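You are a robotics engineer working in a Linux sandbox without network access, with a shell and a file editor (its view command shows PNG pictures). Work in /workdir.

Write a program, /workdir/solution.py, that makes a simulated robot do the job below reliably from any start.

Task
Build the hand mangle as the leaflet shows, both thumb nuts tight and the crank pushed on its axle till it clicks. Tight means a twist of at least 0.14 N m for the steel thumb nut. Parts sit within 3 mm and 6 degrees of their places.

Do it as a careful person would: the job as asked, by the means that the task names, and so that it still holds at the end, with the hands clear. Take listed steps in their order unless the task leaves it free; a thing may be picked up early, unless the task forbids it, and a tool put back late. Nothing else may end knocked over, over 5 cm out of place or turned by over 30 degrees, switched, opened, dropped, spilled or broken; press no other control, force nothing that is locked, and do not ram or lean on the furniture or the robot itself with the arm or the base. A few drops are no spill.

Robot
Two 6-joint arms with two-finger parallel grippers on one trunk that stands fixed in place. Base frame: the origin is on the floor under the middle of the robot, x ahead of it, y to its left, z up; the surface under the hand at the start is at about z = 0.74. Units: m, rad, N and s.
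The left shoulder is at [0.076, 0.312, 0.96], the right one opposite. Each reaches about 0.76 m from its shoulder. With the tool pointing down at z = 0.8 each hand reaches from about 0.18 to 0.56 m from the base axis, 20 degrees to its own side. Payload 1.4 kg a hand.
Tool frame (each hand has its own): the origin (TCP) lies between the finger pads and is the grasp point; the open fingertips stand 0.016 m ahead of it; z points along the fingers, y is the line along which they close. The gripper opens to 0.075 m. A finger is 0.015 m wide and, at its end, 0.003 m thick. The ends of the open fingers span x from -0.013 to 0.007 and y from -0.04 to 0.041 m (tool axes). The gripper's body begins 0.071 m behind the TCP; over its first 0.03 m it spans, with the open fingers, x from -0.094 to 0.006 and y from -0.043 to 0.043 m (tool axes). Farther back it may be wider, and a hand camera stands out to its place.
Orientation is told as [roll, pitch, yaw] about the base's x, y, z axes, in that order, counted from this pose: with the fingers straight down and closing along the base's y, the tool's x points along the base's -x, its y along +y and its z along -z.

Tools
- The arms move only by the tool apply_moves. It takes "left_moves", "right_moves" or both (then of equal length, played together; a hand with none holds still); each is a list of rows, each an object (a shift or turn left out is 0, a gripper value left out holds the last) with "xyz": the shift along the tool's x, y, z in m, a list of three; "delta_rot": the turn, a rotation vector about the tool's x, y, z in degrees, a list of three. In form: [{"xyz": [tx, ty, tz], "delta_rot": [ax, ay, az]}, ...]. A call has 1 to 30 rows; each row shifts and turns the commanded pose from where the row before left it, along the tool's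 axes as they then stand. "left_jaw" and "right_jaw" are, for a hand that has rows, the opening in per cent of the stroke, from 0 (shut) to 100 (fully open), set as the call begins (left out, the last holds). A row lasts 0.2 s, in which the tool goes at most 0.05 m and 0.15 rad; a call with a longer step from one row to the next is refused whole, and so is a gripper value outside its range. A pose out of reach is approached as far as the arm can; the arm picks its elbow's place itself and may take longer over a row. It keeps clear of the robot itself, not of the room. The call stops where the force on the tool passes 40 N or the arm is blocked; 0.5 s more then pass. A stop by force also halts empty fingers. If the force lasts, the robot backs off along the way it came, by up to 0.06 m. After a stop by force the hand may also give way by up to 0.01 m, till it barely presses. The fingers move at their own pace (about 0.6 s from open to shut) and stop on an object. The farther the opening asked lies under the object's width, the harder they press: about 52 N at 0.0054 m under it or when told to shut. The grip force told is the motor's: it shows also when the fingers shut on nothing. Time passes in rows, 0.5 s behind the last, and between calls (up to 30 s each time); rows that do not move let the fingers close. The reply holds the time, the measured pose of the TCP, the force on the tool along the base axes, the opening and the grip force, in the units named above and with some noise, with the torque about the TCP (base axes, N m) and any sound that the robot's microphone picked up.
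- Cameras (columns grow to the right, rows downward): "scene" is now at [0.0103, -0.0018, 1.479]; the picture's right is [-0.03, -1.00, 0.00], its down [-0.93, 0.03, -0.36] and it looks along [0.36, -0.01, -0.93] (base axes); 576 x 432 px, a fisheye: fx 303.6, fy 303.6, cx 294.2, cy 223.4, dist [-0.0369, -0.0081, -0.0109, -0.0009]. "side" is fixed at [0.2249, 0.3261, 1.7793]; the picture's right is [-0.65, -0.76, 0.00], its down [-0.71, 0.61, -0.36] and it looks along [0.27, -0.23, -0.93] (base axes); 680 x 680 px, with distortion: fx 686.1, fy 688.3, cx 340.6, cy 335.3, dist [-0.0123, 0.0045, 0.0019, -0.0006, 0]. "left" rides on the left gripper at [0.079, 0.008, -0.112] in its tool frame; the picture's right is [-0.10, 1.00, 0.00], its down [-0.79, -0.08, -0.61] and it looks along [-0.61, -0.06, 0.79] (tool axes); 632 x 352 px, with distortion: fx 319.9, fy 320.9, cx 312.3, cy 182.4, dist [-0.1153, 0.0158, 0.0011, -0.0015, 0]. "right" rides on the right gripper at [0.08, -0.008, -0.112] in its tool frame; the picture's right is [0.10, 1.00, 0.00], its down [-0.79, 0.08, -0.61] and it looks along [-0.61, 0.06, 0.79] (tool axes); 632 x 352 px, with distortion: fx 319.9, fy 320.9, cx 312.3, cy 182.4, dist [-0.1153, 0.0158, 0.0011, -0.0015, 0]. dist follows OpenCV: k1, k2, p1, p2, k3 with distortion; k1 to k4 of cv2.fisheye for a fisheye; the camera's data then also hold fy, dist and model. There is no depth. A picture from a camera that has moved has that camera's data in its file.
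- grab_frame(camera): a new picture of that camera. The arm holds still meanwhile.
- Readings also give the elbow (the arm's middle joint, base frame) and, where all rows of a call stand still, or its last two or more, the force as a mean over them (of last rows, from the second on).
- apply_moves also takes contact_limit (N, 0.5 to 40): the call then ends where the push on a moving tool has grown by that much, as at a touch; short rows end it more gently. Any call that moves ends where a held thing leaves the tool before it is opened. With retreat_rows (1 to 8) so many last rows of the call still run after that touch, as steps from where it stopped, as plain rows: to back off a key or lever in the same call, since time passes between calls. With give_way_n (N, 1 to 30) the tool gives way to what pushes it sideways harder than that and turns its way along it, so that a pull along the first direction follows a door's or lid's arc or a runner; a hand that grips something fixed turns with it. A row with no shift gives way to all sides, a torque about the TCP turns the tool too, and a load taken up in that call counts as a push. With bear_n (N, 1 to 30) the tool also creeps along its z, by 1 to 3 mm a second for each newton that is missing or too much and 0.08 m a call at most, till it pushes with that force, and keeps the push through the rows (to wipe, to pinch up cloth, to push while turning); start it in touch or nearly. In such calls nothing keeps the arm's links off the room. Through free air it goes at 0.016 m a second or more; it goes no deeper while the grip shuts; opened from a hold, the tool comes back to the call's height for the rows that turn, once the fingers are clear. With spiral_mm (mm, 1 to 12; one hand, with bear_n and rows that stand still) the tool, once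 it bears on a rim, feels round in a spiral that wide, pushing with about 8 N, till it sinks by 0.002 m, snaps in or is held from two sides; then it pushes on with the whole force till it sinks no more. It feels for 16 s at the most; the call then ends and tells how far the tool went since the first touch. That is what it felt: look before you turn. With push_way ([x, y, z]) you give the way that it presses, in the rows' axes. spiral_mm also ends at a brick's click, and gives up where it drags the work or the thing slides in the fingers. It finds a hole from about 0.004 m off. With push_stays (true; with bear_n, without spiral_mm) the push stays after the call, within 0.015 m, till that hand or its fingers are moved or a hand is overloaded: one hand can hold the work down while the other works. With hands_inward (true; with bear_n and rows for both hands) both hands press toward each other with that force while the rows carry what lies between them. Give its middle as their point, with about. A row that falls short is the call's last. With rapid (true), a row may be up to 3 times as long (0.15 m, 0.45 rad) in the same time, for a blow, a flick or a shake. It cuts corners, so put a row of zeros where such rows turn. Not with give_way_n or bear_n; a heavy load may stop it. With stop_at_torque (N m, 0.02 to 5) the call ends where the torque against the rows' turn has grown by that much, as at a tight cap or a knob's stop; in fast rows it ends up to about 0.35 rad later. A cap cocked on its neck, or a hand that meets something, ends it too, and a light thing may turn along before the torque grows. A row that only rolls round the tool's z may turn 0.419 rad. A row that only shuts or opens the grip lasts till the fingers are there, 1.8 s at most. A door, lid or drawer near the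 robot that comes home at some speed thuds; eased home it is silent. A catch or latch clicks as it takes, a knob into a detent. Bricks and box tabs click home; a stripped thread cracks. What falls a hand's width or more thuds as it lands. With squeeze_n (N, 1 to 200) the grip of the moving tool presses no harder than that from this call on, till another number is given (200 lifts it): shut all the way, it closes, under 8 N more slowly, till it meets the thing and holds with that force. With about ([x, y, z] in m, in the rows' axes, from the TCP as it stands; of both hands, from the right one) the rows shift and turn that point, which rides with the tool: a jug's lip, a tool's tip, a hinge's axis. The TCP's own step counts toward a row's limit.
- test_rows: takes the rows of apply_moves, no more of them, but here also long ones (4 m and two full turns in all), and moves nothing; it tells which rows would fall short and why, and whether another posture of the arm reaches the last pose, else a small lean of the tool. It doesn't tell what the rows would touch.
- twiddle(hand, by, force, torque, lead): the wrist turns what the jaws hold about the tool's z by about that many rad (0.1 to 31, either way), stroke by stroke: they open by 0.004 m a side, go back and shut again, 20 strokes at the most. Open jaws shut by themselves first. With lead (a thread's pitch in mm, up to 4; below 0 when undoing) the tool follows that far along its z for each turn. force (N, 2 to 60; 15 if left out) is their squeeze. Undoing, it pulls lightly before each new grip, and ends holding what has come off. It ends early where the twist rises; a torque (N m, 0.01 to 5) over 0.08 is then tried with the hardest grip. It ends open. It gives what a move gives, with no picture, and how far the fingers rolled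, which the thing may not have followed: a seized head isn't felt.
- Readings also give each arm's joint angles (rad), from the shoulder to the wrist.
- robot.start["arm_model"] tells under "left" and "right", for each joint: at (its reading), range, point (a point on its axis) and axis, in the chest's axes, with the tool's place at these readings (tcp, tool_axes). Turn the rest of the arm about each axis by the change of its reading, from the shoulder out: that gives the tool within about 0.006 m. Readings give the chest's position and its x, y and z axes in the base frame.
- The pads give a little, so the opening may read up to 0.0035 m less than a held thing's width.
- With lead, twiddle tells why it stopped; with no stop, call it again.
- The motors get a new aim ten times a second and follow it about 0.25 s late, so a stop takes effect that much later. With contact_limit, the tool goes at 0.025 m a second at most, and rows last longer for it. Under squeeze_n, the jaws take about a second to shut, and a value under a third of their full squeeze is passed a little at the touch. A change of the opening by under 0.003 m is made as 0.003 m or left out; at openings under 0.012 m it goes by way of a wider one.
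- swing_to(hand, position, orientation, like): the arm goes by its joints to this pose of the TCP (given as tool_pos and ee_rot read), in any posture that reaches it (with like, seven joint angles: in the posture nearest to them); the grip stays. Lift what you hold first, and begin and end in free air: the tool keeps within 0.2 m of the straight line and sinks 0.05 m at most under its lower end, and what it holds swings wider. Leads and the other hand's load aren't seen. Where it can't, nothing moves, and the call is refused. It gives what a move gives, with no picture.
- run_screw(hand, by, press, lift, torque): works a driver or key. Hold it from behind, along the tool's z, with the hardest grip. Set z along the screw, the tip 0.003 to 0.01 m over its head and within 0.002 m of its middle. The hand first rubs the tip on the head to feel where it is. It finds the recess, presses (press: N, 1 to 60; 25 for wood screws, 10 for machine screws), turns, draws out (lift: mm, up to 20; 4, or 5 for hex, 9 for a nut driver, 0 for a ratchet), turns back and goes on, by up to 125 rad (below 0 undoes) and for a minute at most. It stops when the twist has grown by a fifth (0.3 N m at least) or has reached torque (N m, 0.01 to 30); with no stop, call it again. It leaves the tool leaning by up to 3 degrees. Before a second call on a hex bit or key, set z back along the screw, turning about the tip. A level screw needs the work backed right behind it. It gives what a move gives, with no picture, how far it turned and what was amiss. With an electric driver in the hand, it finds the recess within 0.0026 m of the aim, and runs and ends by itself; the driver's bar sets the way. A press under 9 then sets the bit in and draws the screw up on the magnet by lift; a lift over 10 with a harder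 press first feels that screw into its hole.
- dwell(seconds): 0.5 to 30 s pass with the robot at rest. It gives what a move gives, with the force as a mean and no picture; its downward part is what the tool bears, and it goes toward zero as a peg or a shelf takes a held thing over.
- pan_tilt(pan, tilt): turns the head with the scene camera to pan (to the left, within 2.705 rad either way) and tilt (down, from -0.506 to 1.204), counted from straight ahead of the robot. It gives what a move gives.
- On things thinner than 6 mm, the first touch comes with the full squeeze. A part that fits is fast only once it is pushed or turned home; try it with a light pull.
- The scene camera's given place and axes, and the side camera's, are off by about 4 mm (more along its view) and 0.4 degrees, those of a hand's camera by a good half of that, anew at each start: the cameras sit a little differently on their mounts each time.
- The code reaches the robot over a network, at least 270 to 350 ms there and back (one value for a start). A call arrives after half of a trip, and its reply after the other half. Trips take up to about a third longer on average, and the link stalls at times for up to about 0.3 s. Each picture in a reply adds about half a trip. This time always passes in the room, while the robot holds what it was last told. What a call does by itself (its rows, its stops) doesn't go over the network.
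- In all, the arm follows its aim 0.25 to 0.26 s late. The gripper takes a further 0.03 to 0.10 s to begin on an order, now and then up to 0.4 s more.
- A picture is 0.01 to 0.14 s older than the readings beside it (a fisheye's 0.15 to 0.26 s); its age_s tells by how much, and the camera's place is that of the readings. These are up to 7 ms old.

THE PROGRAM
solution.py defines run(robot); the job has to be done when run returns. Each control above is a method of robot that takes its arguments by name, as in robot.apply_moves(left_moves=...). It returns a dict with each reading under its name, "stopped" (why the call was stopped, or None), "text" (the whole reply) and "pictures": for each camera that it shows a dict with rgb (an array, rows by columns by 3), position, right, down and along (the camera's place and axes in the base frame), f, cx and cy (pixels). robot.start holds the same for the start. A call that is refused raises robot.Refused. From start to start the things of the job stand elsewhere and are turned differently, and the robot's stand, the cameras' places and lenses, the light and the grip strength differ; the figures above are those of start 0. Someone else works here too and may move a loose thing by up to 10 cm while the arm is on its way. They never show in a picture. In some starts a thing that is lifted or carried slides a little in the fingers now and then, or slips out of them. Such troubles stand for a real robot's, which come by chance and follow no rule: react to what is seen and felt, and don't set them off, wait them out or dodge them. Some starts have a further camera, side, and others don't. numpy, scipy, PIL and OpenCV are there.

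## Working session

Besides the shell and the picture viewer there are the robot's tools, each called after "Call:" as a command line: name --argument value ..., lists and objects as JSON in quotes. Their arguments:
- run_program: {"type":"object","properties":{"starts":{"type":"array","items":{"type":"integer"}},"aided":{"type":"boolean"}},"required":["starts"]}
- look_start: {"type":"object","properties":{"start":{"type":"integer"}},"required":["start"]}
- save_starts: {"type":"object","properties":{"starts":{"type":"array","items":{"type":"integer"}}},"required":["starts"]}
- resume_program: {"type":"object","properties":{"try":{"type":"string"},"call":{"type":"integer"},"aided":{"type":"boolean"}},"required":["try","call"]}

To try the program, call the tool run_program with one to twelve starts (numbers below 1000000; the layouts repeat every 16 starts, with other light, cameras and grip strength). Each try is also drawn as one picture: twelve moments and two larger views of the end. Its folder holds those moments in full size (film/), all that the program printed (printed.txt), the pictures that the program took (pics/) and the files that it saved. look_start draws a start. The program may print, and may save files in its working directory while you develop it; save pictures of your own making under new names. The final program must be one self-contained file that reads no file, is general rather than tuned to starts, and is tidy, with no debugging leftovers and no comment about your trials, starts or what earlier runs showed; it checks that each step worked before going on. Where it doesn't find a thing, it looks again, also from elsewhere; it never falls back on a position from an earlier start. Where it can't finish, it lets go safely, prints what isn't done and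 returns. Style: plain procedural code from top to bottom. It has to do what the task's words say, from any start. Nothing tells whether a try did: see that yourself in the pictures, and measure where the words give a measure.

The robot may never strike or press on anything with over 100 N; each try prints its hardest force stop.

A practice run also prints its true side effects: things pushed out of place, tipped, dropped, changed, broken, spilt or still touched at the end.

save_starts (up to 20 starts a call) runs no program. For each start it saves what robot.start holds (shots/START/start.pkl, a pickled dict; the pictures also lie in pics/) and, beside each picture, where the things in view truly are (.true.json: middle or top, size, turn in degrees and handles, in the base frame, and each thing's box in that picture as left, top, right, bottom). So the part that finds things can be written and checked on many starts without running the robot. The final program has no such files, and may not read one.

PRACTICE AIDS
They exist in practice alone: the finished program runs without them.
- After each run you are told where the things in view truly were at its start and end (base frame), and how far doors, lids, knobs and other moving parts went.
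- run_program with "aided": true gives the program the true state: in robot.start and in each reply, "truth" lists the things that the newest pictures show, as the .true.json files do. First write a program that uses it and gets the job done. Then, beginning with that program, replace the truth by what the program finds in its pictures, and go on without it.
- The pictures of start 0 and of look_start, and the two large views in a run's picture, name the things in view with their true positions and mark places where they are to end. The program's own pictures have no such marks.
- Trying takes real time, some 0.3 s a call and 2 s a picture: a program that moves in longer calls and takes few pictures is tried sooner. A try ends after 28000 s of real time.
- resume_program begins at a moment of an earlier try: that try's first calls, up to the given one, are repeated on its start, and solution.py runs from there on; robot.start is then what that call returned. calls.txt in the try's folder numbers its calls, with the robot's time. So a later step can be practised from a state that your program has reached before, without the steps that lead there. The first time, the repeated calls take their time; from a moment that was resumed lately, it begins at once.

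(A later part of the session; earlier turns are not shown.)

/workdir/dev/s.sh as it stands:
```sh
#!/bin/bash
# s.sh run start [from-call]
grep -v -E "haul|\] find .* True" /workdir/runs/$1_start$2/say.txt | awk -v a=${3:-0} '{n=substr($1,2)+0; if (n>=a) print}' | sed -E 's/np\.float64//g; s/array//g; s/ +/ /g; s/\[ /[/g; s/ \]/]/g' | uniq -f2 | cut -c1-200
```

```bash
cd /workdir && sed -i 's/"haul|/"haul|vantage|MARK|retrace|/' dev/s.sh; dev/s.sh 015 5 224 | cut -c1-190
```

```text
[224 613s] DRAG True 8.993922555363783 [428. 26.5 750.9 -0. 0. -111.2] [431. 24.1 751.]
[225 613s] PLAN 0 pan right score 0.97 w 56 drop 0.0 lean 10 10
[233 637s] pick True o 55.3
[258 696s] lined [0. 0. 0.] [0.7 -1. 13.3] 1.7 [0.63, 0.72] true [0. -0.1 45.] yaw 83.0 tilt 0 est-true [0.6 -0.9 -0.7]
[262 705s] sink 4.7 [2.3 2.7 3.7] 3.8
[276 733s] lined [-0.3 0.6 0.] [0.8 0.5 12.4] 1.0 [0.63, 0.68] true [0.9 1. 44.] yaw 83.0 tilt 0 est-true [-0.1 -0.6 -0.6]
[277 736s] sink 0.6 [0.7 0.5 0.6] 0.9
[282 741s] RELEASE pan True 2.0 true [0. -0.1 31.] yaw 83.0 tilt 0 est-true [0.6 0.8 0.1]
[282 741s] PLAN 1 frame_1 left score 1.26 w 16 drop 0.0 lean 20 20
[291 773s] pick True o 15.6
[305 804s] lined [0. 0. 0.] [0.6 0.4 140.4] 0.7 [0.85, 0.76] true [1. 95.5 209.] yaw -96.0 tilt 0 est-true [-0.4 1.8 0.4]
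[313 823s] sink 0.0 [-1. 0.5 0.] 1.2
[318 829s] RELEASE frame_1 True 0.5 true [-0.1 96.4 69.] yaw -96.0 tilt 0 est-true [-0.5 1. -0.]
[318 829s] PLAN 2 frame_2 left score 1.23 w 16 drop 0.0 lean 40 40
[327 859s] pick True o 15.6
[336 881s] lined [0. 0. 0.] [0.5 0.6 142.5] 0.8 [0.68, 0.43] true [1.2 -97.5 211.] yaw 83.0 tilt 2 est-true [-0.6 1.2 0.5]
[338 887s] sink 139.3 [-0.9 1.1 138.3] 1.4
[344 898s] lined [-0.6 -0.6 0.] [-0.7 -1.1 141.6] 1.3 [0.68, 0.49] true [-0.7 -98.7 210.] yaw 83.0 tilt 2 est-true [-0.1 1.2 0.6]
[346 904s] sink 139.1 [-1.2 -1.1 138.1] 1.7
[350 909s] lined [-0.9 0.6 0.] [-0.6 0.3 141.5] 0.7 [0.7, 0.49] true [0.2 -97.6 210.] yaw 83.0 tilt 2 est-true [-1. 1.4 0.5]
[352 914s] sink 139.2 [-1.3 0.5 138.3] 1.4
[357 922s] lined [1.2 -0.9 0.] [1.5 -1.2 140.3] 2.1 [0.74, 0.49] true [2.4 -99.4 209.] yaw 83.0 tilt 2 est-true [-1.2 1.7 0.3]
[359 928s] sink 139.3 [0.2 -0.6 138.3] 0.8
[365 940s] lined [-0.6 1.5 0.] [-0.3 1.6 143.6] 1.6 [0.7, 0.46] true [-0. -95.6 212.] yaw 83.0 tilt 2 est-true [-0.6 1.1 0.6]
[367 946s] sink 139.1 [-0.4 2. 138.1] 2.2
[373 958s] lined [-1.8 0. 0.] [-1.9 -0.5 141.9] 2.0 [0.7, 0.46] true [-1.8 -97.8 210.] yaw 83.0 tilt 2 est-true [-0.3 1.2 0.9]
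[384 984s] sink 1.6 [-0.7 -0.2 0.7] 0.8
[389 991s] RELEASE frame_2 True 0.7 true [-0.8 -97.7 69.] yaw 84.0 tilt 0 est-true [0.4 1.2 0.2]
[389 991s] PLAN 3 lower_bearing_1 left score 0.93 w 26 drop 0.01 lean 30 30
[396 1013s] pick True o 25.5
[403 1027s] lined [0. 0. 0.] [0.4 -0.5 79.] 0.7 [0.9, 0.73] true [0. 95.4 132.] yaw 84.0 tilt 0 est-true [-0.2 1.1 0.4]
[406 1035s] sink -0.2 [0.4 -0.3 9.8] 0.6
[411 1041s] RELEASE lower_bearing_1 True 1.1 true [-1.1 96.3 53.] yaw 83.0 tilt 0 est-true [0.1 0.7 0.5]
[411 1041s] PLAN 4 lower_bearing_2 right score 1.14 w 26 drop 0.0 lean 1 0
[418 1064s] pick True o 25.5
[437 1107s] lined [0. 0. 0.] [-0.7 -0.1 76.6] 0.7 [0.85, 0.81] true [-0.8 -97.7 130.] yaw 84.0 tilt 1 est-true [0.2 0.6 -0.]
[443 1121s] sink -0.4 [-1.2 0.8 -0.4] 1.5
[448 1127s] RELEASE lower_bearing_2 True 0.4 true [-0.8 -97.7 53.] yaw 84.0 tilt 0 est-true [-0. 0.8 0.7]
[448 1127s] PLAN 5 lower_roller left score 1.28 w 34 drop 0.0 lean 10 14
[455 1150s] pick True o 33.5
[473 1190s] lined [0. 0. 0.] [-0.4 0.9 61.3] 1.0 [0.86, 0.71] true [-1. -0.2 125.] yaw 174.0 tilt 90 est-true [-0.1 1.1 0.8]
[480 1205s] sink 0.6 [-0.7 0.3 0.6] 0.8
[485 1210s] RELEASE lower_roller True 1.0 true [-0.9 -1.2 64.] yaw 174.0 tilt 90 est-true [0.2 0.9 0.5]
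[485 1210s] PLAN 6 upper_roller left score 0.83 w 34 drop 0.0 lean 20 44
[492 1233s] pick True o 33.7
[513 1280s] lined [0. 0. 0.] [-0.7 0.6 28.2] 1.0 [0.92, 0.82] true [-1.7 -12.3 126.] yaw -6.0 tilt 90 est-true [0.9 1.3 0.7]
[515 1285s] sink 0.4 [-0.3 0.4 0.4] 0.7
[520 1290s] RELEASE upper_roller True 1.5 true [0.3 -12.1 98.] yaw -6.0 tilt 90 est-true [0.7 -0.1 0.4]
[520 1290s] PLAN 7 upper_bearing_1 left score 1.03 w 26 drop 0.007 lean 10 10
[526 1309s] poke left [0.6 9.1 -1.] [0. -8.7 -5.]
[531 1320s] room 1.0 true [0.3 -12.1 98.] yaw -6.0 tilt 90 est-true [0.5 -3.1 0.4]
[537 1336s] pick True o 25.0
[548 1359s] lined [0. 0. 0.] [-0.1 -0.4 21.6] 0.4 [0.73, 0.75] true [0. 95.4 135.] yaw 84.0 tilt 0 est-true [-0.7 0.7 0.9]
[550 1364s] sink 9.3 [-1.6 -0.5 15.4] 1.7
[559 1381s] lined [0. 0.9 0.] [-0.3 1. 20.8] 1.2 [0.75, 0.65] true [-0.1 96.4 135.] yaw 84.0 tilt 0 est-true [-0.8 1.3 0.1]
[561 1386s] sink -3.7 [0.4 0.6 3.3] 0.8
[566 1391s] RELEASE upper_bearing_1 True 0.6 true [0.9 96.5 114.] yaw 84.0 tilt 1 est-true [-1.1 0.6 0.7]
[566 1391s] PLAN 8 upper_bearing_2 left score 0.98 w 26 drop 0.007 lean 20 20
[574 1411s] poke right [0.6 -9.2 1.7] [6.3 7.1 -3.1]
[580 1423s] room -1.0 true [0.7 -16.1 98.] yaw -6.0 tilt 90 est-true [0.3 6.5 0.4]
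[588 1447s] pick True o 25.0
[602 1480s] lined [0. 0. 0.] [0.4 -0.2 22.] 0.5 [0.74, 0.73] true [-0.8 -97.7 136.] yaw 83.0 tilt 0 est-true [0.4 0.7 0.2]
[604 1485s] sink 9.3 [-1. 0.6 15.4] 1.3
[608 1490s] lined [-0.6 0.6 0.] [-0.7 0.9 20.] 1.1 [0.74, 0.76] true [-1.9 -96.8 134.] yaw 83.0 tilt 0 est-true [0.3 0.9 0.3]
[610 1495s] sink 9.6 [-1.9 1.2 15.6] 2.3
[616 1507s] lined [-0.9 -0.9 0.] [-1.6 -0.7 22.1] 1.8 [0.69, 0.73] true [-2.8 -97.9 136.] yaw 83.0 tilt 0 est-true [0.3 0.4 0.3]
[618 1512s] sink 9.7 [-2.1 -0.5 15.8] 2.1
[624 1523s] lined [1.2 0.6 0.] [1.6 0. 20.5] 1.7 [0.75, 0.72] true [0.2 -97.6 134.] yaw 83.0 tilt 0 est-true [0.4 0.9 0.7]
[626 1528s] sink 9.3 [0. 0.6 15.3] 0.7
[640 1555s] lined [0. -1.5 0.] [0.5 -1. 22.1] 1.1 [0.78, 0.73] true [-0.7 -98.7 136.] yaw 84.0 tilt 0 est-true [0.4 1.1 0.3]
[642 1560s] sink -1.4 [0.7 0.3 5.6] 0.9
[647 1565s] RELEASE upper_bearing_2 True 0.6 true [-1.9 -96.8 114.] yaw 83.0 tilt 0 est-true [0.6 0.1 0.3]
[647 1565s] PLAN 9 buffer_1 left score 0.69 w 20 drop 0.0 lean 42 40
[655 1595s] pick True o 15.0
[665 1618s] lined [0. 0. 0.] [-0.3 0.3 15.6] 0.5 [0.5, 0.92] true [-1.1 96.3 142.] yaw -149.0 tilt 0 est-true [0.1 1.4 0.6]
[667 1624s] sink 0.9 [-0.8 0.4 0.9] 0.9
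[672 1629s] RELEASE buffer_1 True 1.9 true [-1.1 96.3 128.] yaw -149.0 tilt 0 est-true [-0.3 1.3 -0.2]
[672 1629s] PLAN 10 buffer_2 right score 1.22 w 20 drop 0.0 lean 0 0
[679 1652s] pick True o 15.3
[694 1688s] lined [0. 0. 0.] [0.1 -0.7 14.2] 0.7 [0.54, 0.96] true [-0.8 -97.7 141.] yaw -22.0 tilt 0 est-true [0.3 0.3 0.2]
[696 1694s] sink 0.8 [-0.3 -0.7 0.8] 0.8
[708 1724s] RELEASE buffer_2 True 2.6 true [-1.8 -97.8 128.] yaw -21.0 tilt 4 est-true [0.5 0.7 0.5]
[708 1724s] PLAN 11 bar left score 1.25 w 54 drop 0.0 lean 30 30
[717 1754s] pick True o 53.6
[741 1809s] lined [0. 0. 0.] [2.9 1. 31.4] 3.6 [0.81, 0.93] true [3. 0.2 173.] yaw -96.0 tilt 1 est-true [-0.1 0.7 0.4]
[743 1814s] sink 25.3 [5.9 -0.1 24.4] 6.6
[764 1860s] lined [0. 0. 0.] [1.4 -0.4 32.4] 1.7 [0.8, 0.92] true [1.2 -2. 174.] yaw -97.0 tilt 0 est-true [0.1 1.2 0.4]
[770 1873s] sink 13.4 [0.7 0.5 11.5] 1.0
[776 1882s] sink 1.6 [0.3 0.3 0.7] 0.6
[786 1900s] RELEASE bar True 2.6 true [1.2 -2. 143.] yaw -96.0 tilt 0 est-true [-0.8 1. 0.5]
[786 1900s] PLAN 12 nut_1 left score 0.71 w 24 drop 0.008 lean 0 0
[794 1927s] pick True o 23.8
[811 1964s] lined [0. 0. 0.] [-0.2 -0.6 20.7] 0.7 [0.7, 0.4] true [17.1 95.2 177.] yaw -109.0 tilt 1 est-true [0.1 0.7 1.1]
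[812 1967s] sink 0.4 [0.3 -0.1 8.4] 0.4
[813 1970s] wind -1 roll -1.23 [-0.5 -4.8 16.8]
[814 1972s] wind 1 roll -1.93 [-2.5 -2.4 16.]
[819 1977s] RELEASE nut_1 True 1.1 true [18. 96.3 164.] yaw -149.0 tilt 0 est-true [-0.5 0.4 0.8]
[819 1977s] PLAN 13 nut_2 right score 1.17 w 24 drop 0.008 lean 0 0
[826 2000s] pick True o 23.1
[827 2003s] HEARD thud
[827 2003s] STOPPED apply_moves stopped in row 8 (right hand): the held thing left the tool; the commanded pose is now the measured one
[827 2003s] Stopped in try_step stopped in row 8 (right hand): the held thing left the tool; the commanded pose is now the measured one
[828 2004s] freed
[833 2012s] PLAN 13 nut_2 left score -6.10 w 24 drop 0.0 lean 170 10
[833 2012s] STAGE nut_2 [52.3 -179.8 8.5] up [0. 0. -1.] None
[833 2012s] PLAN 13 nut_2 left score -6.10 w 24 drop 0.0 lean 170 10
[833 2012s] STAGE nut_2 [52.3 -179.8 8.5] up [0. 0. -1.] None
[833 2012s] PLAN 13 nut_2 left score -6.10 w 24 drop 0.0 lean 170 10
[833 2012s] STAGE nut_2 [52.3 -179.8 8.5] up [0. 0. -1.] None
[833 2012s] GAVE UP 13
[834 2018s] Stopped in tighten out of reach
[835 2020s] freed
[835 2020s] Stopped in tighten out of reach
[836 2021s] freed
[836 2021s] Stopped in tighten out of reach
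[837 2023s] freed
[837 2023s] Stopped in tighten out of reach
[838 2024s] freed
[838 2024s] PLAN 14 apron left score 1.18 w 40 drop 0.0 lean 20 20
[846 2051s] pick True o 39.8
[855 2069s] lined [0. 0. 0.] [-0.1 0.6 18.3] 0.8 [0.67, 0.62] true [-55.3 0.1 68.] yaw 84.0 tilt 0 est-true [0.2 0.6 0.2]
[857 2074s] sink -0.1 [-0.2 -0. -0.1] 0.2
[862 2079s] RELEASE apron True 0.6 true [-55.3 0.1 50.] yaw 84.0 tilt 0 est-true [0. -0.2 -0.3]
[862 2079s] PLAN 15 crank right score 1.10 w 7 drop 0.008 lean 30 0
[871 2107s] pick True o 7.3
[879 2123s] lined [0. 0. 0.] [0.5 -27.9 -0.1] 0.5 [0.66, 0.71] true [-28. -174. 113.] yaw 174.0 tilt 90 est-true [1.8 1.2 0.4]
[881 2128s] sink 0.3 [-0.3 -8.3 0.] 0.4
[894 2164s] does not sit crank 1.2 [-10.9 -152.3 126.4] true [46.1 -161.1 12.] yaw 43.0 tilt 90 est-true [-57. 8.9 114.4]
[894 2164s] RELEASE crank False False true [46.1 -161.1 12.] yaw 43.0 tilt 90 est-true [-57. 8.9 114.4]
[894 2164s] PLAN 15 crank right score 1.17 w 23 drop 0.008 lean 23 10
[897 2176s] come_to failed crank False
[897 2176s] pick False o 37.1
[902 2187s] PLAN 15 crank right score 0.25 w 24 drop 0.008 lean 20 20
[902 2187s] STAGE crank [46.6 -159.8 11.9] up [1. 0. 0.] ('right', 5.6, ([-121., -176., 72.]), ([0., 0., 1.]), 50, 40)
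[910 2212s] pick True o 21.6
[918 2228s] laid [-137.7 -203.4 42.] true [-139.5 -203.8 42.] yaw 1.0 tilt 90 est-true [1.8 0.4 -0.]
[918 2228s] PLAN 15 crank left score 1.16 w 24 drop 0.008 lean 10 31
[927 2260s] pick True o 23.3
[952 2319s] lined [0. 0. 0.] [-1.4 -27.5 0.8] 1.6 [0.9, 0.74] true [13.2 -173.7 74.] yaw -6.0 tilt 90 est-true [1.5 0.4 0.7]
[954 2324s] sink -2.8 [0.2 -5.2 -0.5] 0.5
[959 2330s] RELEASE crank True 1.0 true [1.1 -153.8 67.] yaw 19.0 tilt 93 est-true [0.8 1.4 0.2]
[968 2358s] poke left [-2.1 9.4 1.1] [0. -9.4 -3.4]
[973 2371s] poke right [0.7 -8.7 0.6] [3.4 9.2 -1.7]
[974 2373s] push [-21. 106.2 81.9 2.2 2.8 -1.9] [0.2 -146.1 96.1 0.1 -1.8 -0.4]
[975 2375s] push [-19.6 106.4 82.2 -0.4 2.6 -0.9] [-0.1 -145.8 96.1 0.5 -2.7 -1.6]
[976 2377s] push [-19.8 106.5 82.4 -0.2 2.2 0.1] [-0.5 -145. 96.6 -0.5 -5.2 -2.4]
[977 2379s] push [-19.7 106.7 82.3 -2.1 2.4 0.] [-0.6 -144. 96.6 -1.4 -8. -1.5]
[978 2381s] push [-19.6 106.9 82.4 -0.6 4.6 0.2] [-0.8 -143.3 96.6 -0.9 -11. -1.4]
[979 2383s] push [-19.5 106.6 82.2 0.9 5.9 0.5] [-1. -142.8 96.8 -1.3 -14. -1.6]
[980 2385s] HEARD snap
[980 2385s] push [-20.2 106.1 80.5 0.7 10. 0.4] [-1.3 -140.9 97.2 -1.7 -17.3 -2.5]
[981 2387s] push [-23.8 105.5 83.1 -0.5 11.8 1.5] [-1.3 -140.1 97.4 -3.8 -22.3 0.4]
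[982 2389s] push [-21.3 105. 81.2 1.3 13.9 0.3] [-1.7 -139.6 97.6 -4. -24.1 0.8]
[983 2390s] push [-21. 104.6 81.1 2.5 18.1 -1.7] [-1.8 -139.1 97.6 -4.3 -27.9 2.]
[984 2392s] push [-20.5 104.2 82.2 3. 21.1 -0.5] [-2. -138.6 97.9 -4.6 -30.3 1.8]
[985 2394s] push [-22. 103.4 81.6 2.9 23.8 -1.4] [-2.1 -138.1 98. -5.2 -33.4 1.1]
[986 2396s] push [-21.7 103.1 83.8 0.5 26. -0.1] [-2.3 -137.5 97.8 -5.1 -35.5 1.6]
[989 2402s] PRESS False
[997 2420s] poke left [-1.9 10. 1.] [0. -9.4 -3.4]
[1002 2432s] poke right [-0.9 -10.6 -1.3] [3.4 9.2 -1.7]
[1003 2435s] push [-21.5 106.9 81.2 2.8 2. -1.] [-0.9 -144.5 98.4 -1.4 -1.3 1.3]
[1004 2437s] push [-20.3 106.9 81.1 -2.5 1.9 1.3] [-0.7 -143.6 98.8 -2.9 -2.7 1.]
[1005 2439s] push [-19.4 107. 80.9 -1.9 1.9 0.5] [-0.8 -142.8 98.6 -1.3 -6.4 2.5]
[1006 2441s] push [-19.2 107.1 80.9 -1.7 2.9 1.5] [-1.2 -142. 98.6 -2. -9.2 1.2]
[1007 2443s] push [-16.3 107.5 83.6 -0.1 3.8 0.5] [-1.4 -141.1 99.1 -2.6 -13.4 1.3]
[1008 2445s] push [-20.4 107. 83.3 2.8 7.1 -1.5] [-2. -140.5 98.9 -2.2 -16.9 1.8]
[1009 2447s] push [-19.7 106.7 82.9 -1.8 7.4 0.3] [-1.9 -139.6 98.9 -4.2 -20.7 3.9]
[1010 2449s] push [-17.5 106.2 81.4 -0.5 10.2 1.1] [-2. -139.2 98.9 -5.2 -23.5 2.7]
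[1011 2450s] push [-19.2 105.4 80.5 3. 14.8 -2.3] [-2.1 -138.7 99.5 -5.6 -27.3 2.9]
[1012 2452s] push [-22.5 104.7 81.6 3.8 18.2 -0.9] [-2.2 -138.3 99.5 -7. -30.7 4.1]
[1013 2454s] push [-19.2 104.6 80.7 -0.9 18.5 1.1] [-2.6 -137.6 99.3 -5.7 -31.3 3.5]
[1014 2456s] push [-29. 103.2 82.3 -2. 24. -1.6] [-2.8 -137.1 99.4 -5.8 -34.7 3.8]
[1015 2458s] push [-29.8 102.6 83.3 -2.2 28.8 -1.6] [-3. -136.7 99.7 -6. -37.7 3.4]
[1018 2464s] PRESS False
[1021 2473s] crank true [2.7 -149.6 68.] yaw -6.0 tilt 90 est-true [1.1 -0.1 -0.4] true [0.9 -9. 98.] yaw -6.0 tilt 90 est-true [-0.4 0.1 0.5]
[1053 2542s] DRAG True 4.899612593837886 [537.5 23.5 751.1 -0. 0. -2.7] [431. 24.1 751.]
```

```bash
cd /workdir && dev/s.sh 015 4 109 | grep -v "push\|poke" | cut -c1-180
```

```text
[109 270s] DRAG True 6.750944629000042 [426.2 26.8 750.6 0. 0. -108.3] [422. 29.1 751.]
[110 270s] PLAN 0 pan right score 0.62 w 56 drop 0.003 lean 0 0
[117 290s] pick True o 55.2
[132 326s] lined [0. 0. 0.] [0. 1. 12.4] 1.0 [0.72, 0.55] true [0. -0.1 46.] yaw -96.0 tilt 1 est-true [0.1 0.9 -2.6]
[134 331s] sink -1.3 [-2.9 -0.3 1.7] 3.1
[139 336s] RELEASE pan True 1.0 true [-1.8 -2.3 34.] yaw -96.0 tilt 5 est-true [2.3 1.9 -3.7]
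[139 336s] PLAN 1 frame_1 left score 1.27 w 16 drop 0.0 lean 20 20
[146 363s] pick True o 15.6
[155 382s] lined [0. 0. 0.] [0.2 -0.6 141.8] 0.7 [0.88, 0.89] true [0. 95.4 211.] yaw -96.0 tilt 0 est-true [0.2 0.5 -0.2]
[157 387s] sink 137.5 [-0.5 -0.9 136.6] 1.0
[161 392s] lined [-0.3 0.6 0.] [0. 0.6 141.4] 0.6 [0.87, 0.91] true [-0.1 96.4 210.] yaw -96.0 tilt 0 est-true [0. 0.7 0.4]
[170 414s] sink -0.4 [-1.2 1. -0.4] 1.7
[175 420s] RELEASE frame_1 True 1.1 true [-1.2 97.3 69.] yaw -95.0 tilt 0 est-true [0. 0.2 0.1]
[175 420s] PLAN 2 frame_2 left score 1.24 w 16 drop 0.0 lean 30 30
[182 442s] pick True o 15.8
[191 464s] lined [0. 0. 0.] [-0.2 -0.1 141.7] 0.3 [0.8, 0.74] true [0.2 -97.6 211.] yaw 84.0 tilt 0 est-true [-0. 0.5 -0.3]
[199 483s] sink 0.5 [-2.6 -0.4 0.5] 2.6
[204 488s] RELEASE frame_2 True 1.0 true [-0.9 -96.7 69.] yaw 84.0 tilt 0 est-true [0.2 0.1 0.]
[204 488s] PLAN 3 lower_bearing_2 right score 1.01 w 26 drop 0.0 lean 40 40
[211 513s] pick True o 25.2
[224 541s] lined [0. 0. 0.] [-0.4 0.6 78.9] 0.8 [0.84, 0.74] true [-1.3 98.3 132.] yaw 85.0 tilt 0 est-true [0.2 -0.6 0.3]
[230 555s] sink 0.8 [-0.3 -0.4 0.8] 0.5
[235 561s] RELEASE lower_bearing_2 True 1.2 true [-1.1 96.3 53.] yaw 84.0 tilt 0 est-true [0.2 -0.2 0.4]
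[235 561s] PLAN 4 lower_bearing_1 right score 1.17 w 26 drop 0.0 lean 0 0
[242 584s] pick True o 25.5
[253 609s] lined [0. 0. 0.] [0. 0.3 79.3] 0.4 [0.86, 0.73] true [-0.9 -96.7 132.] yaw -96.0 tilt 1 est-true [0.3 0.1 0.7]
[256 617s] sink 0.9 [-0.7 -0.4 0.9] 1.0
[261 623s] RELEASE lower_bearing_1 True 1.0 true [-0.9 -96.7 53.] yaw -95.0 tilt 0 est-true [-0.1 -0.2 0.5]
[261 623s] PLAN 5 lower_roller left score 1.28 w 34 drop 0.0 lean 10 14
[268 647s] pick True o 33.4
[282 678s] lined [0. 0. 0.] [0. 0. 64.6] 0.1 [0.89, 0.65] true [-1. -0.2 129.] yaw 174.0 tilt 90 est-true [0. 0. 0.1]
[285 686s] sink 0.7 [0.2 -0.7 0.7] 0.8
[290 691s] RELEASE lower_roller True 1.1 true [-1. -0.2 64.] yaw 174.0 tilt 90 est-true [0.1 -0.2 0.3]
[290 691s] PLAN 6 upper_roller left score 1.14 w 34 drop 0.0 lean 10 22
[297 714s] pick True o 33.4
[309 740s] lined [0. 0. 0.] [-0.7 -0.4 30.] 1.0 [0.91, 0.71] true [-1.8 -11.3 128.] yaw -6.0 tilt 90 est-true [0.5 -0.8 0.5]
[318 758s] sink 7.4 [-1.1 2.1 5.5] 3.4
[329 777s] sink 7.1 [-0.3 1.9 5.2] 2.9
[340 795s] sink 7.2 [0.2 2.1 5.3] 2.6
[350 815s] lined [0.6 0.3 0.] [0.5 1. 29.1] 1.3 [0.9, 0.71] true [0.9 -9. 127.] yaw -6.0 tilt 90 est-true [-0.2 -1.6 0.5]
[362 839s] sink 8.5 [-0.3 4. 6.6] 4.6
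[376 863s] sink 7.8 [0.3 3.3 5.8] 3.7
[386 880s] sink 8.8 [-0.1 0.7 6.9] 1.4
[401 911s] lined [0.9 -0.9 0.] [1.2 -0.2 29.2] 1.6 [0.93, 0.69] true [2.1 -10.9 127.] yaw -6.0 tilt 90 est-true [-0.1 -0.7 0.7]
[412 934s] sink 9.9 [0. 3.3 8.] 3.7
[422 950s] sink 10.4 [-0.6 1.3 8.5] 2.5
[433 969s] sink 9.0 [-0.5 1.9 7.1] 3.0
[443 989s] lined [-1.2 0.9 0.] [-0.6 0.4 30.] 0.8 [0.9, 0.71] true [-0.9 -10.2 128.] yaw -7.0 tilt 90 est-true [0.7 -0.7 0.5]
[455 1014s] sink 10.0 [-0.5 3.2 8.] 3.7
[466 1032s] sink 10.4 [0.1 2.6 8.5] 3.0
[480 1056s] sink 11.4 [-0.2 0.6 9.5] 1.8
[493 1081s] lined [0. -1.5 0.] [0.2 -2. 30.4] 2.0 [0.94, 0.66] true [0.3 -12.1 128.] yaw -7.0 tilt 90 est-true [0.5 -1. 0.9]
[502 1100s] sink 12.0 [-1.9 0.5 10.1] 3.6
[513 1118s] sink 11.0 [0.8 2.8 9.1] 3.4
[524 1137s] sink 11.2 [0.1 1.7 9.2] 2.3
[529 1146s] lined [-0.9 1.5 0.] [-1.5 1.6 28.4] 2.3 [0.9, 0.74] true [-2. -9.3 126.] yaw -7.0 tilt 90 est-true [1.1 -0.6 0.9]
[537 1162s] sink 12.4 [0.3 3.3 10.5] 3.4
[548 1181s] sink 11.9 [0.8 3.1 9.9] 3.4
[559 1200s] sink 12.0 [0.3 2.4 10.1] 2.8
[568 1217s] lined [-1.5 -1.2 0.] [-1.8 -1.4 29.8] 2.3 [0.93, 0.72] true [-1.7 -12.3 128.] yaw -7.0 tilt 90 est-true [0.4 -0.6 0.4]
[577 1235s] sink 12.4 [-0.5 0.5 10.5] 1.9
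[588 1253s] sink 12.3 [-0.4 1.5 10.4] 2.6
[602 1278s] sink 12.3 [0.2 2.2 10.4] 2.8
[615 1301s] lined [0.6 1.8 0.] [0.8 1.1 30.4] 1.6 [0.93, 0.74] true [1. -10. 128.] yaw -7.0 tilt 90 est-true [-0. -0.5 0.9]
[624 1320s] sink 14.1 [0.9 3.4 12.2] 3.7
[635 1338s] sink 13.2 [-0.6 3.4 11.3] 3.9
[649 1362s] sink 13.8 [-1.3 2.2 11.9] 3.4
[650 1364s] Stopped in try_step does not go in
[661 1387s] laid [-77.6 276.7 16.5] true [-78.3 276.2 17.] yaw -96.0 tilt 90 est-true [0.7 0.5 -0.5]
[661 1387s] freed
[661 1387s] PLAN 6 upper_roller left score 1.14 w 34 drop 0.0 lean 10 31
[668 1406s] pick True o 33.4
[676 1424s] lined [0. 0. 0.] [0.7 -0.1 29.5] 0.8 [0.92, 0.74] true [0.3 -12.1 128.] yaw -7.0 tilt 90 est-true [0.7 0.3 0.]
[678 1430s] sink 0.8 [-0.3 -0.1 0.8] 0.6
[683 1434s] RELEASE upper_roller True 1.7 true [-0.7 -12.2 98.] yaw -7.0 tilt 90 est-true [0.3 -0.7 0.5]
[683 1434s] PLAN 7 upper_bearing_1 left score -5.29 w 26 drop 0.007 lean 10 10
[683 1434s] STAGE upper_bearing_1 [-232.5 267.3 13.8] up [-0. 0. 1.] ('left', 6.6, ([-200., 246., 0.]), ([0., 0., 1.]), 20, 20)
[690 1460s] pick True o 25.3
[698 1473s] laid [-200.9 246.5 13.9] true [-201.8 246.2 14.] yaw 54.0 tilt 0 est-true [0.9 0.3 -0.1]
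[698 1473s] PLAN 7 upper_bearing_1 left score 1.05 w 26 drop 0.007 lean 0 0
[708 1495s] room 1.0 true [-0.7 -12.2 98.] yaw -7.0 tilt 90 est-true [0.2 -1.7 0.6]
[714 1510s] pick True o 24.9
[725 1532s] lined [0. 0. 0.] [0.3 0.1 22.8] 0.3 [0.71, 0.65] true [3. 95.8 136.] yaw 83.0 tilt 0 est-true [0. 0.8 1.]
[727 1537s] sink 9.3 [-1.7 0.5 15.3] 1.9
[733 1548s] lined [-0.9 0. 0.] [-0.9 -0.5 22.1] 1.1 [0.76, 0.62] true [2. 95.6 136.] yaw 83.0 tilt 0 est-true [-0.1 0.4 0.4]
[735 1553s] sink 9.3 [-3.1 -0.2 15.4] 3.1
[744 1569s] lined [-0.3 1.2 0.] [0.3 0.8 21.8] 0.9 [0.7, 0.67] true [2.9 96.7 136.] yaw 83.0 tilt 0 est-true [0. 0.5 0.1]
[746 1574s] sink 8.9 [-2.5 1.3 15.] 2.9
[756 1594s] lined [0.9 -1.2 0.] [-0. -1.1 20.6] 1.1 [0.78, 0.66] true [3.1 94.8 134.] yaw 83.0 tilt 1 est-true [-0.4 0.6 0.8]
[757 1598s] sink -0.2 [-0.2 -0.9 6.8] 0.9
[762 1603s] RELEASE upper_bearing_1 True 1.1 true [2. 95.6 114.] yaw 83.0 tilt 3 est-true [0.7 0.3 0.4]
[762 1603s] PLAN 8 upper_bearing_2 left score 0.96 w 26 drop 0.007 lean 20 20
[776 1636s] room -1.0 true [0.5 -14.1 98.] yaw -7.0 tilt 90 est-true [0.8 4.2 0.4]
[783 1658s] pick True o 24.8
[795 1683s] lined [0. 0. 0.] [0.1 -0.4 22.1] 0.4 [0.78, 0.65] true [-2.9 -96.9 136.] yaw -97.0 tilt 0 est-true [0.1 -0.5 0.4]
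[797 1688s] sink 0.9 [-0.1 -0.6 7.9] 0.7
[802 1694s] RELEASE upper_bearing_2 True 0.9 true [-2.9 -96.9 114.] yaw -99.0 tilt 2 est-true [0. -0.2 0.5]
[802 1694s] PLAN 9 buffer_1 left score 1.20 w 20 drop 0.0 lean 0 0
[809 1716s] pick True o 16.1
[820 1739s] lined [0. 0. 0.] [0.1 0.2 14.4] 0.3 [0.49, 0.82] true [2.9 96.7 141.] yaw 157.0 tilt 1 est-true [0.4 0.8 0.4]
[825 1751s] sink -1.8 [-0.5 0.6 -1.8] 0.8
[830 1756s] RELEASE buffer_1 True 0.1 true [1.8 97.6 127.] yaw 157.0 tilt 2 est-true [0.4 -0.3 0.1]
[830 1756s] PLAN 10 buffer_2 right score 1.20 w 20 drop 0.0 lean 1 0
[837 1778s] pick True o 15.4
[850 1807s] lined [0. 0. 0.] [-0.6 0.2 15.5] 0.7 [0.51, 0.88] true [-3.9 -97. 142.] yaw 82.0 tilt 1 est-true [0.9 0.3 0.5]
[852 1813s] sink 0.3 [-0.5 0.7 0.3] 0.9
[857 1818s] RELEASE buffer_2 True 0.9 true [-1.9 -96.8 127.] yaw 81.0 tilt 3 est-true [0.3 0.3 0.4]
[857 1818s] PLAN 11 bar right score 1.28 w 54 drop 0.0 lean 20 20
[864 1840s] pick True o 53.6
[873 1859s] lined [0. 0. 0.] [0. 0. 25.8] 0.2 [0.85, 0.91] true [-1.1 0.8 168.] yaw -97.0 tilt 0 est-true [1.2 -0.5 -0.2]
[875 1864s] sink 0.7 [-1. -0.1 0.7] 1.0
[880 1869s] RELEASE bar True 1.1 true [-1. -0.2 142.] yaw -97.0 tilt 1 est-true [0.9 -0.7 -0.1]
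[880 1869s] PLAN 12 nut_1 left score 0.11 w 24 drop 0.008 lean 0 0
[880 1869s] STAGE nut_1 [-53.1 -158.3 8.7] up [-0. 0. 1.] ('right', 6.6, ([-136., -106., 0.]), ([0., 0., 1.]), 10, 10)
[888 1895s] pick True o 23.2
[897 1914s] laid [-136.3 -106.5 8.5] true [-136.7 -106. 8.] yaw -107.0 tilt 0 est-true [0.3 -0.6 0.5]
[897 1914s] PLAN 12 nut_1 left score 1.00 w 24 drop 0.008 lean 0 0
[905 1942s] pick True o 23.7
[907 1954s] Stopped in try_step off course
[919 1982s] laid [-136.8 -106.7 8.5] true [-137.7 -106.1 8.] yaw -106.0 tilt 0 est-true [0.8 -0.6 0.5]
[919 1982s] freed
[919 1982s] PLAN 12 nut_1 left score 0.98 w 24 drop 0.008 lean 0 0
[926 2000s] pick True o 23.7
[928 2012s] Stopped in try_step off course
[940 2039s] laid [-137.4 -105.3 8.5] true [-138.8 -105.2 8.] yaw -106.0 tilt 0 est-true [1.3 -0.1 0.5]
[940 2039s] freed
[940 2039s] PLAN 12 nut_1 left score 0.97 w 24 drop 0.008 lean 0 0
[946 2053s] pick True o 23.6
[948 2065s] Stopped in try_step off course
[948 2065s] GAVE UP 12
[960 2092s] laid [-137.5 -105.6 8.5] true [-137.8 -105.1 8.] yaw -106.0 tilt 0 est-true [0.3 -0.5 0.5]
[960 2092s] freed
[960 2092s] PLAN 13 nut_2 right score 1.12 w 24 drop 0.008 lean 6 0
[967 2117s] pick True o 23.2
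[972 2130s] Stopped in try_step the part has slid too far
[983 2158s] laid [-104.9 -173.2 8.5] true [-105.5 -173.1 8.] yaw 139.0 tilt 0 est-true [0.6 -0.1 0.5]
[983 2158s] freed
[983 2158s] PLAN 13 nut_2 right score 1.13 w 24 drop 0.008 lean 6 0
[989 2172s] pick True o 23.2
[997 2193s] lined [0. 0. 0.] [-0.4 -0.4 13.5] 0.5 [0.61, 0.53] true [-22.1 -95.9 172.] yaw -6.0 tilt 5 est-true [2.2 -0.8 -1.]
[1000 2200s] sink 1.7 [-0.5 -0.6 8.7] 0.8
[1001 2202s] wind -1 roll 1.01 [-0.7 -1.9 17.4]
[1002 2205s] wind 1 roll 1.95 [0.7 0.4 17.5]
[1004 2207s] HEARD thud
[1013 2226s] RELEASE nut_2 True 1.4 true [-137.8 -105.1 8.] yaw -106.0 tilt 0 est-true [118.4 8.8 158.6]
[1019 2247s] twiddle ['fingers rolled: 0.0', 'strokes: 0', 'stopped: the jaws are shut, and hold nothing'] [0.3963, -0.0623, 0.933] [0.01, 0.03, -0.04]
[1019 2247s] STOPPED twiddle the jaws are shut, and hold nothing
[1023 2252s] TIGHTEN nut_2 True true [-137.8 -105.1 8.] yaw -106.0 tilt 0 est-true [118.5 9.2 158.4] true [-1. -0.2 142.] yaw -97.0 tilt 1 est-true [0.5 0.2 -0.2]
[1030 2268s] twiddle ['fingers rolled: 0.0', 'strokes: 0', 'stopped: the jaws are shut, and hold nothing'] [0.3963, -0.0617, 0.9317] [-0.02, 0.01, -0.01]
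[1030 2268s] STOPPED twiddle the jaws are shut, and hold nothing
[1034 2273s] TIGHTEN nut_2 True true [-137.8 -105.1 8.] yaw -106.0 tilt 0 est-true [118.5 9.1 158.3] true [-1. -0.2 142.] yaw -97.0 tilt 1 est-true [0.5 0.1 -0.6]
[1034 2273s] PLAN 14 apron right score 1.12 w 40 drop 0.0 lean 29 29
[1042 2294s] pick True o 38.5
[1051 2315s] lined [0. 0. 0.] [0. -0.1 20.3] 0.1 [0.64, 0.62] true [-55.4 1.1 70.] yaw 83.0 tilt 0 est-true [0.8 0.6 0.2]
[1053 2320s] sink 0.1 [-0.4 0. 0.1] 0.5
[1058 2325s] RELEASE apron True 0.9 true [-55.4 1.1 50.] yaw 83.0 tilt 0 est-true [0.1 0.5 -0.6]
[1058 2325s] PLAN 15 crank right score 1.07 w 7 drop 0.008 lean 20 50
[1065 2348s] pick True o 7.3
[1077 2374s] lined [0. 0. 0.] [0.4 -27.8 0.1] 0.4 [0.64, 0.72] true [-31.1 -173.3 83.] yaw 173.0 tilt 90 est-true [0.8 -0. 0.2]
[1079 2379s] sink -0.9 [0.1 -7.1 -0.2] 0.2
[1088 2400s] RELEASE crank True 2.5 true [0.8 -150.8 63.] yaw 67.0 tilt 104 est-true [-0.3 -2.2 1.3]
[1108 2452s] HEARD snap
[1110 2456s] STOPPED apply_moves stopped in row 5 (right hand): the force on the tool passed its limit at 41 N (the readings are from after the stop); the commanded pose is now the
[1110 2456s] Stopped in play_together stopped in row 5 (right hand): the force on the tool passed its limit at 41 N (the readings are from after the stop); the commanded pose is no
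[1117 2467s] freed
[1144 2524s] PRESS False
[1147 2533s] crank true [0.6 -148.8 68.] yaw -6.0 tilt 90 est-true [0.6 -4.8 -3.8] true [0.9 -9. 98.] yaw -7.0 tilt 90 est-true [-0.9 -1.8 0.6]
[1180 2603s] DRAG True 5.408519556848534 [544.1 -30.8 750.1 0. 0. 1.9] [425. 29.1 751.]
```

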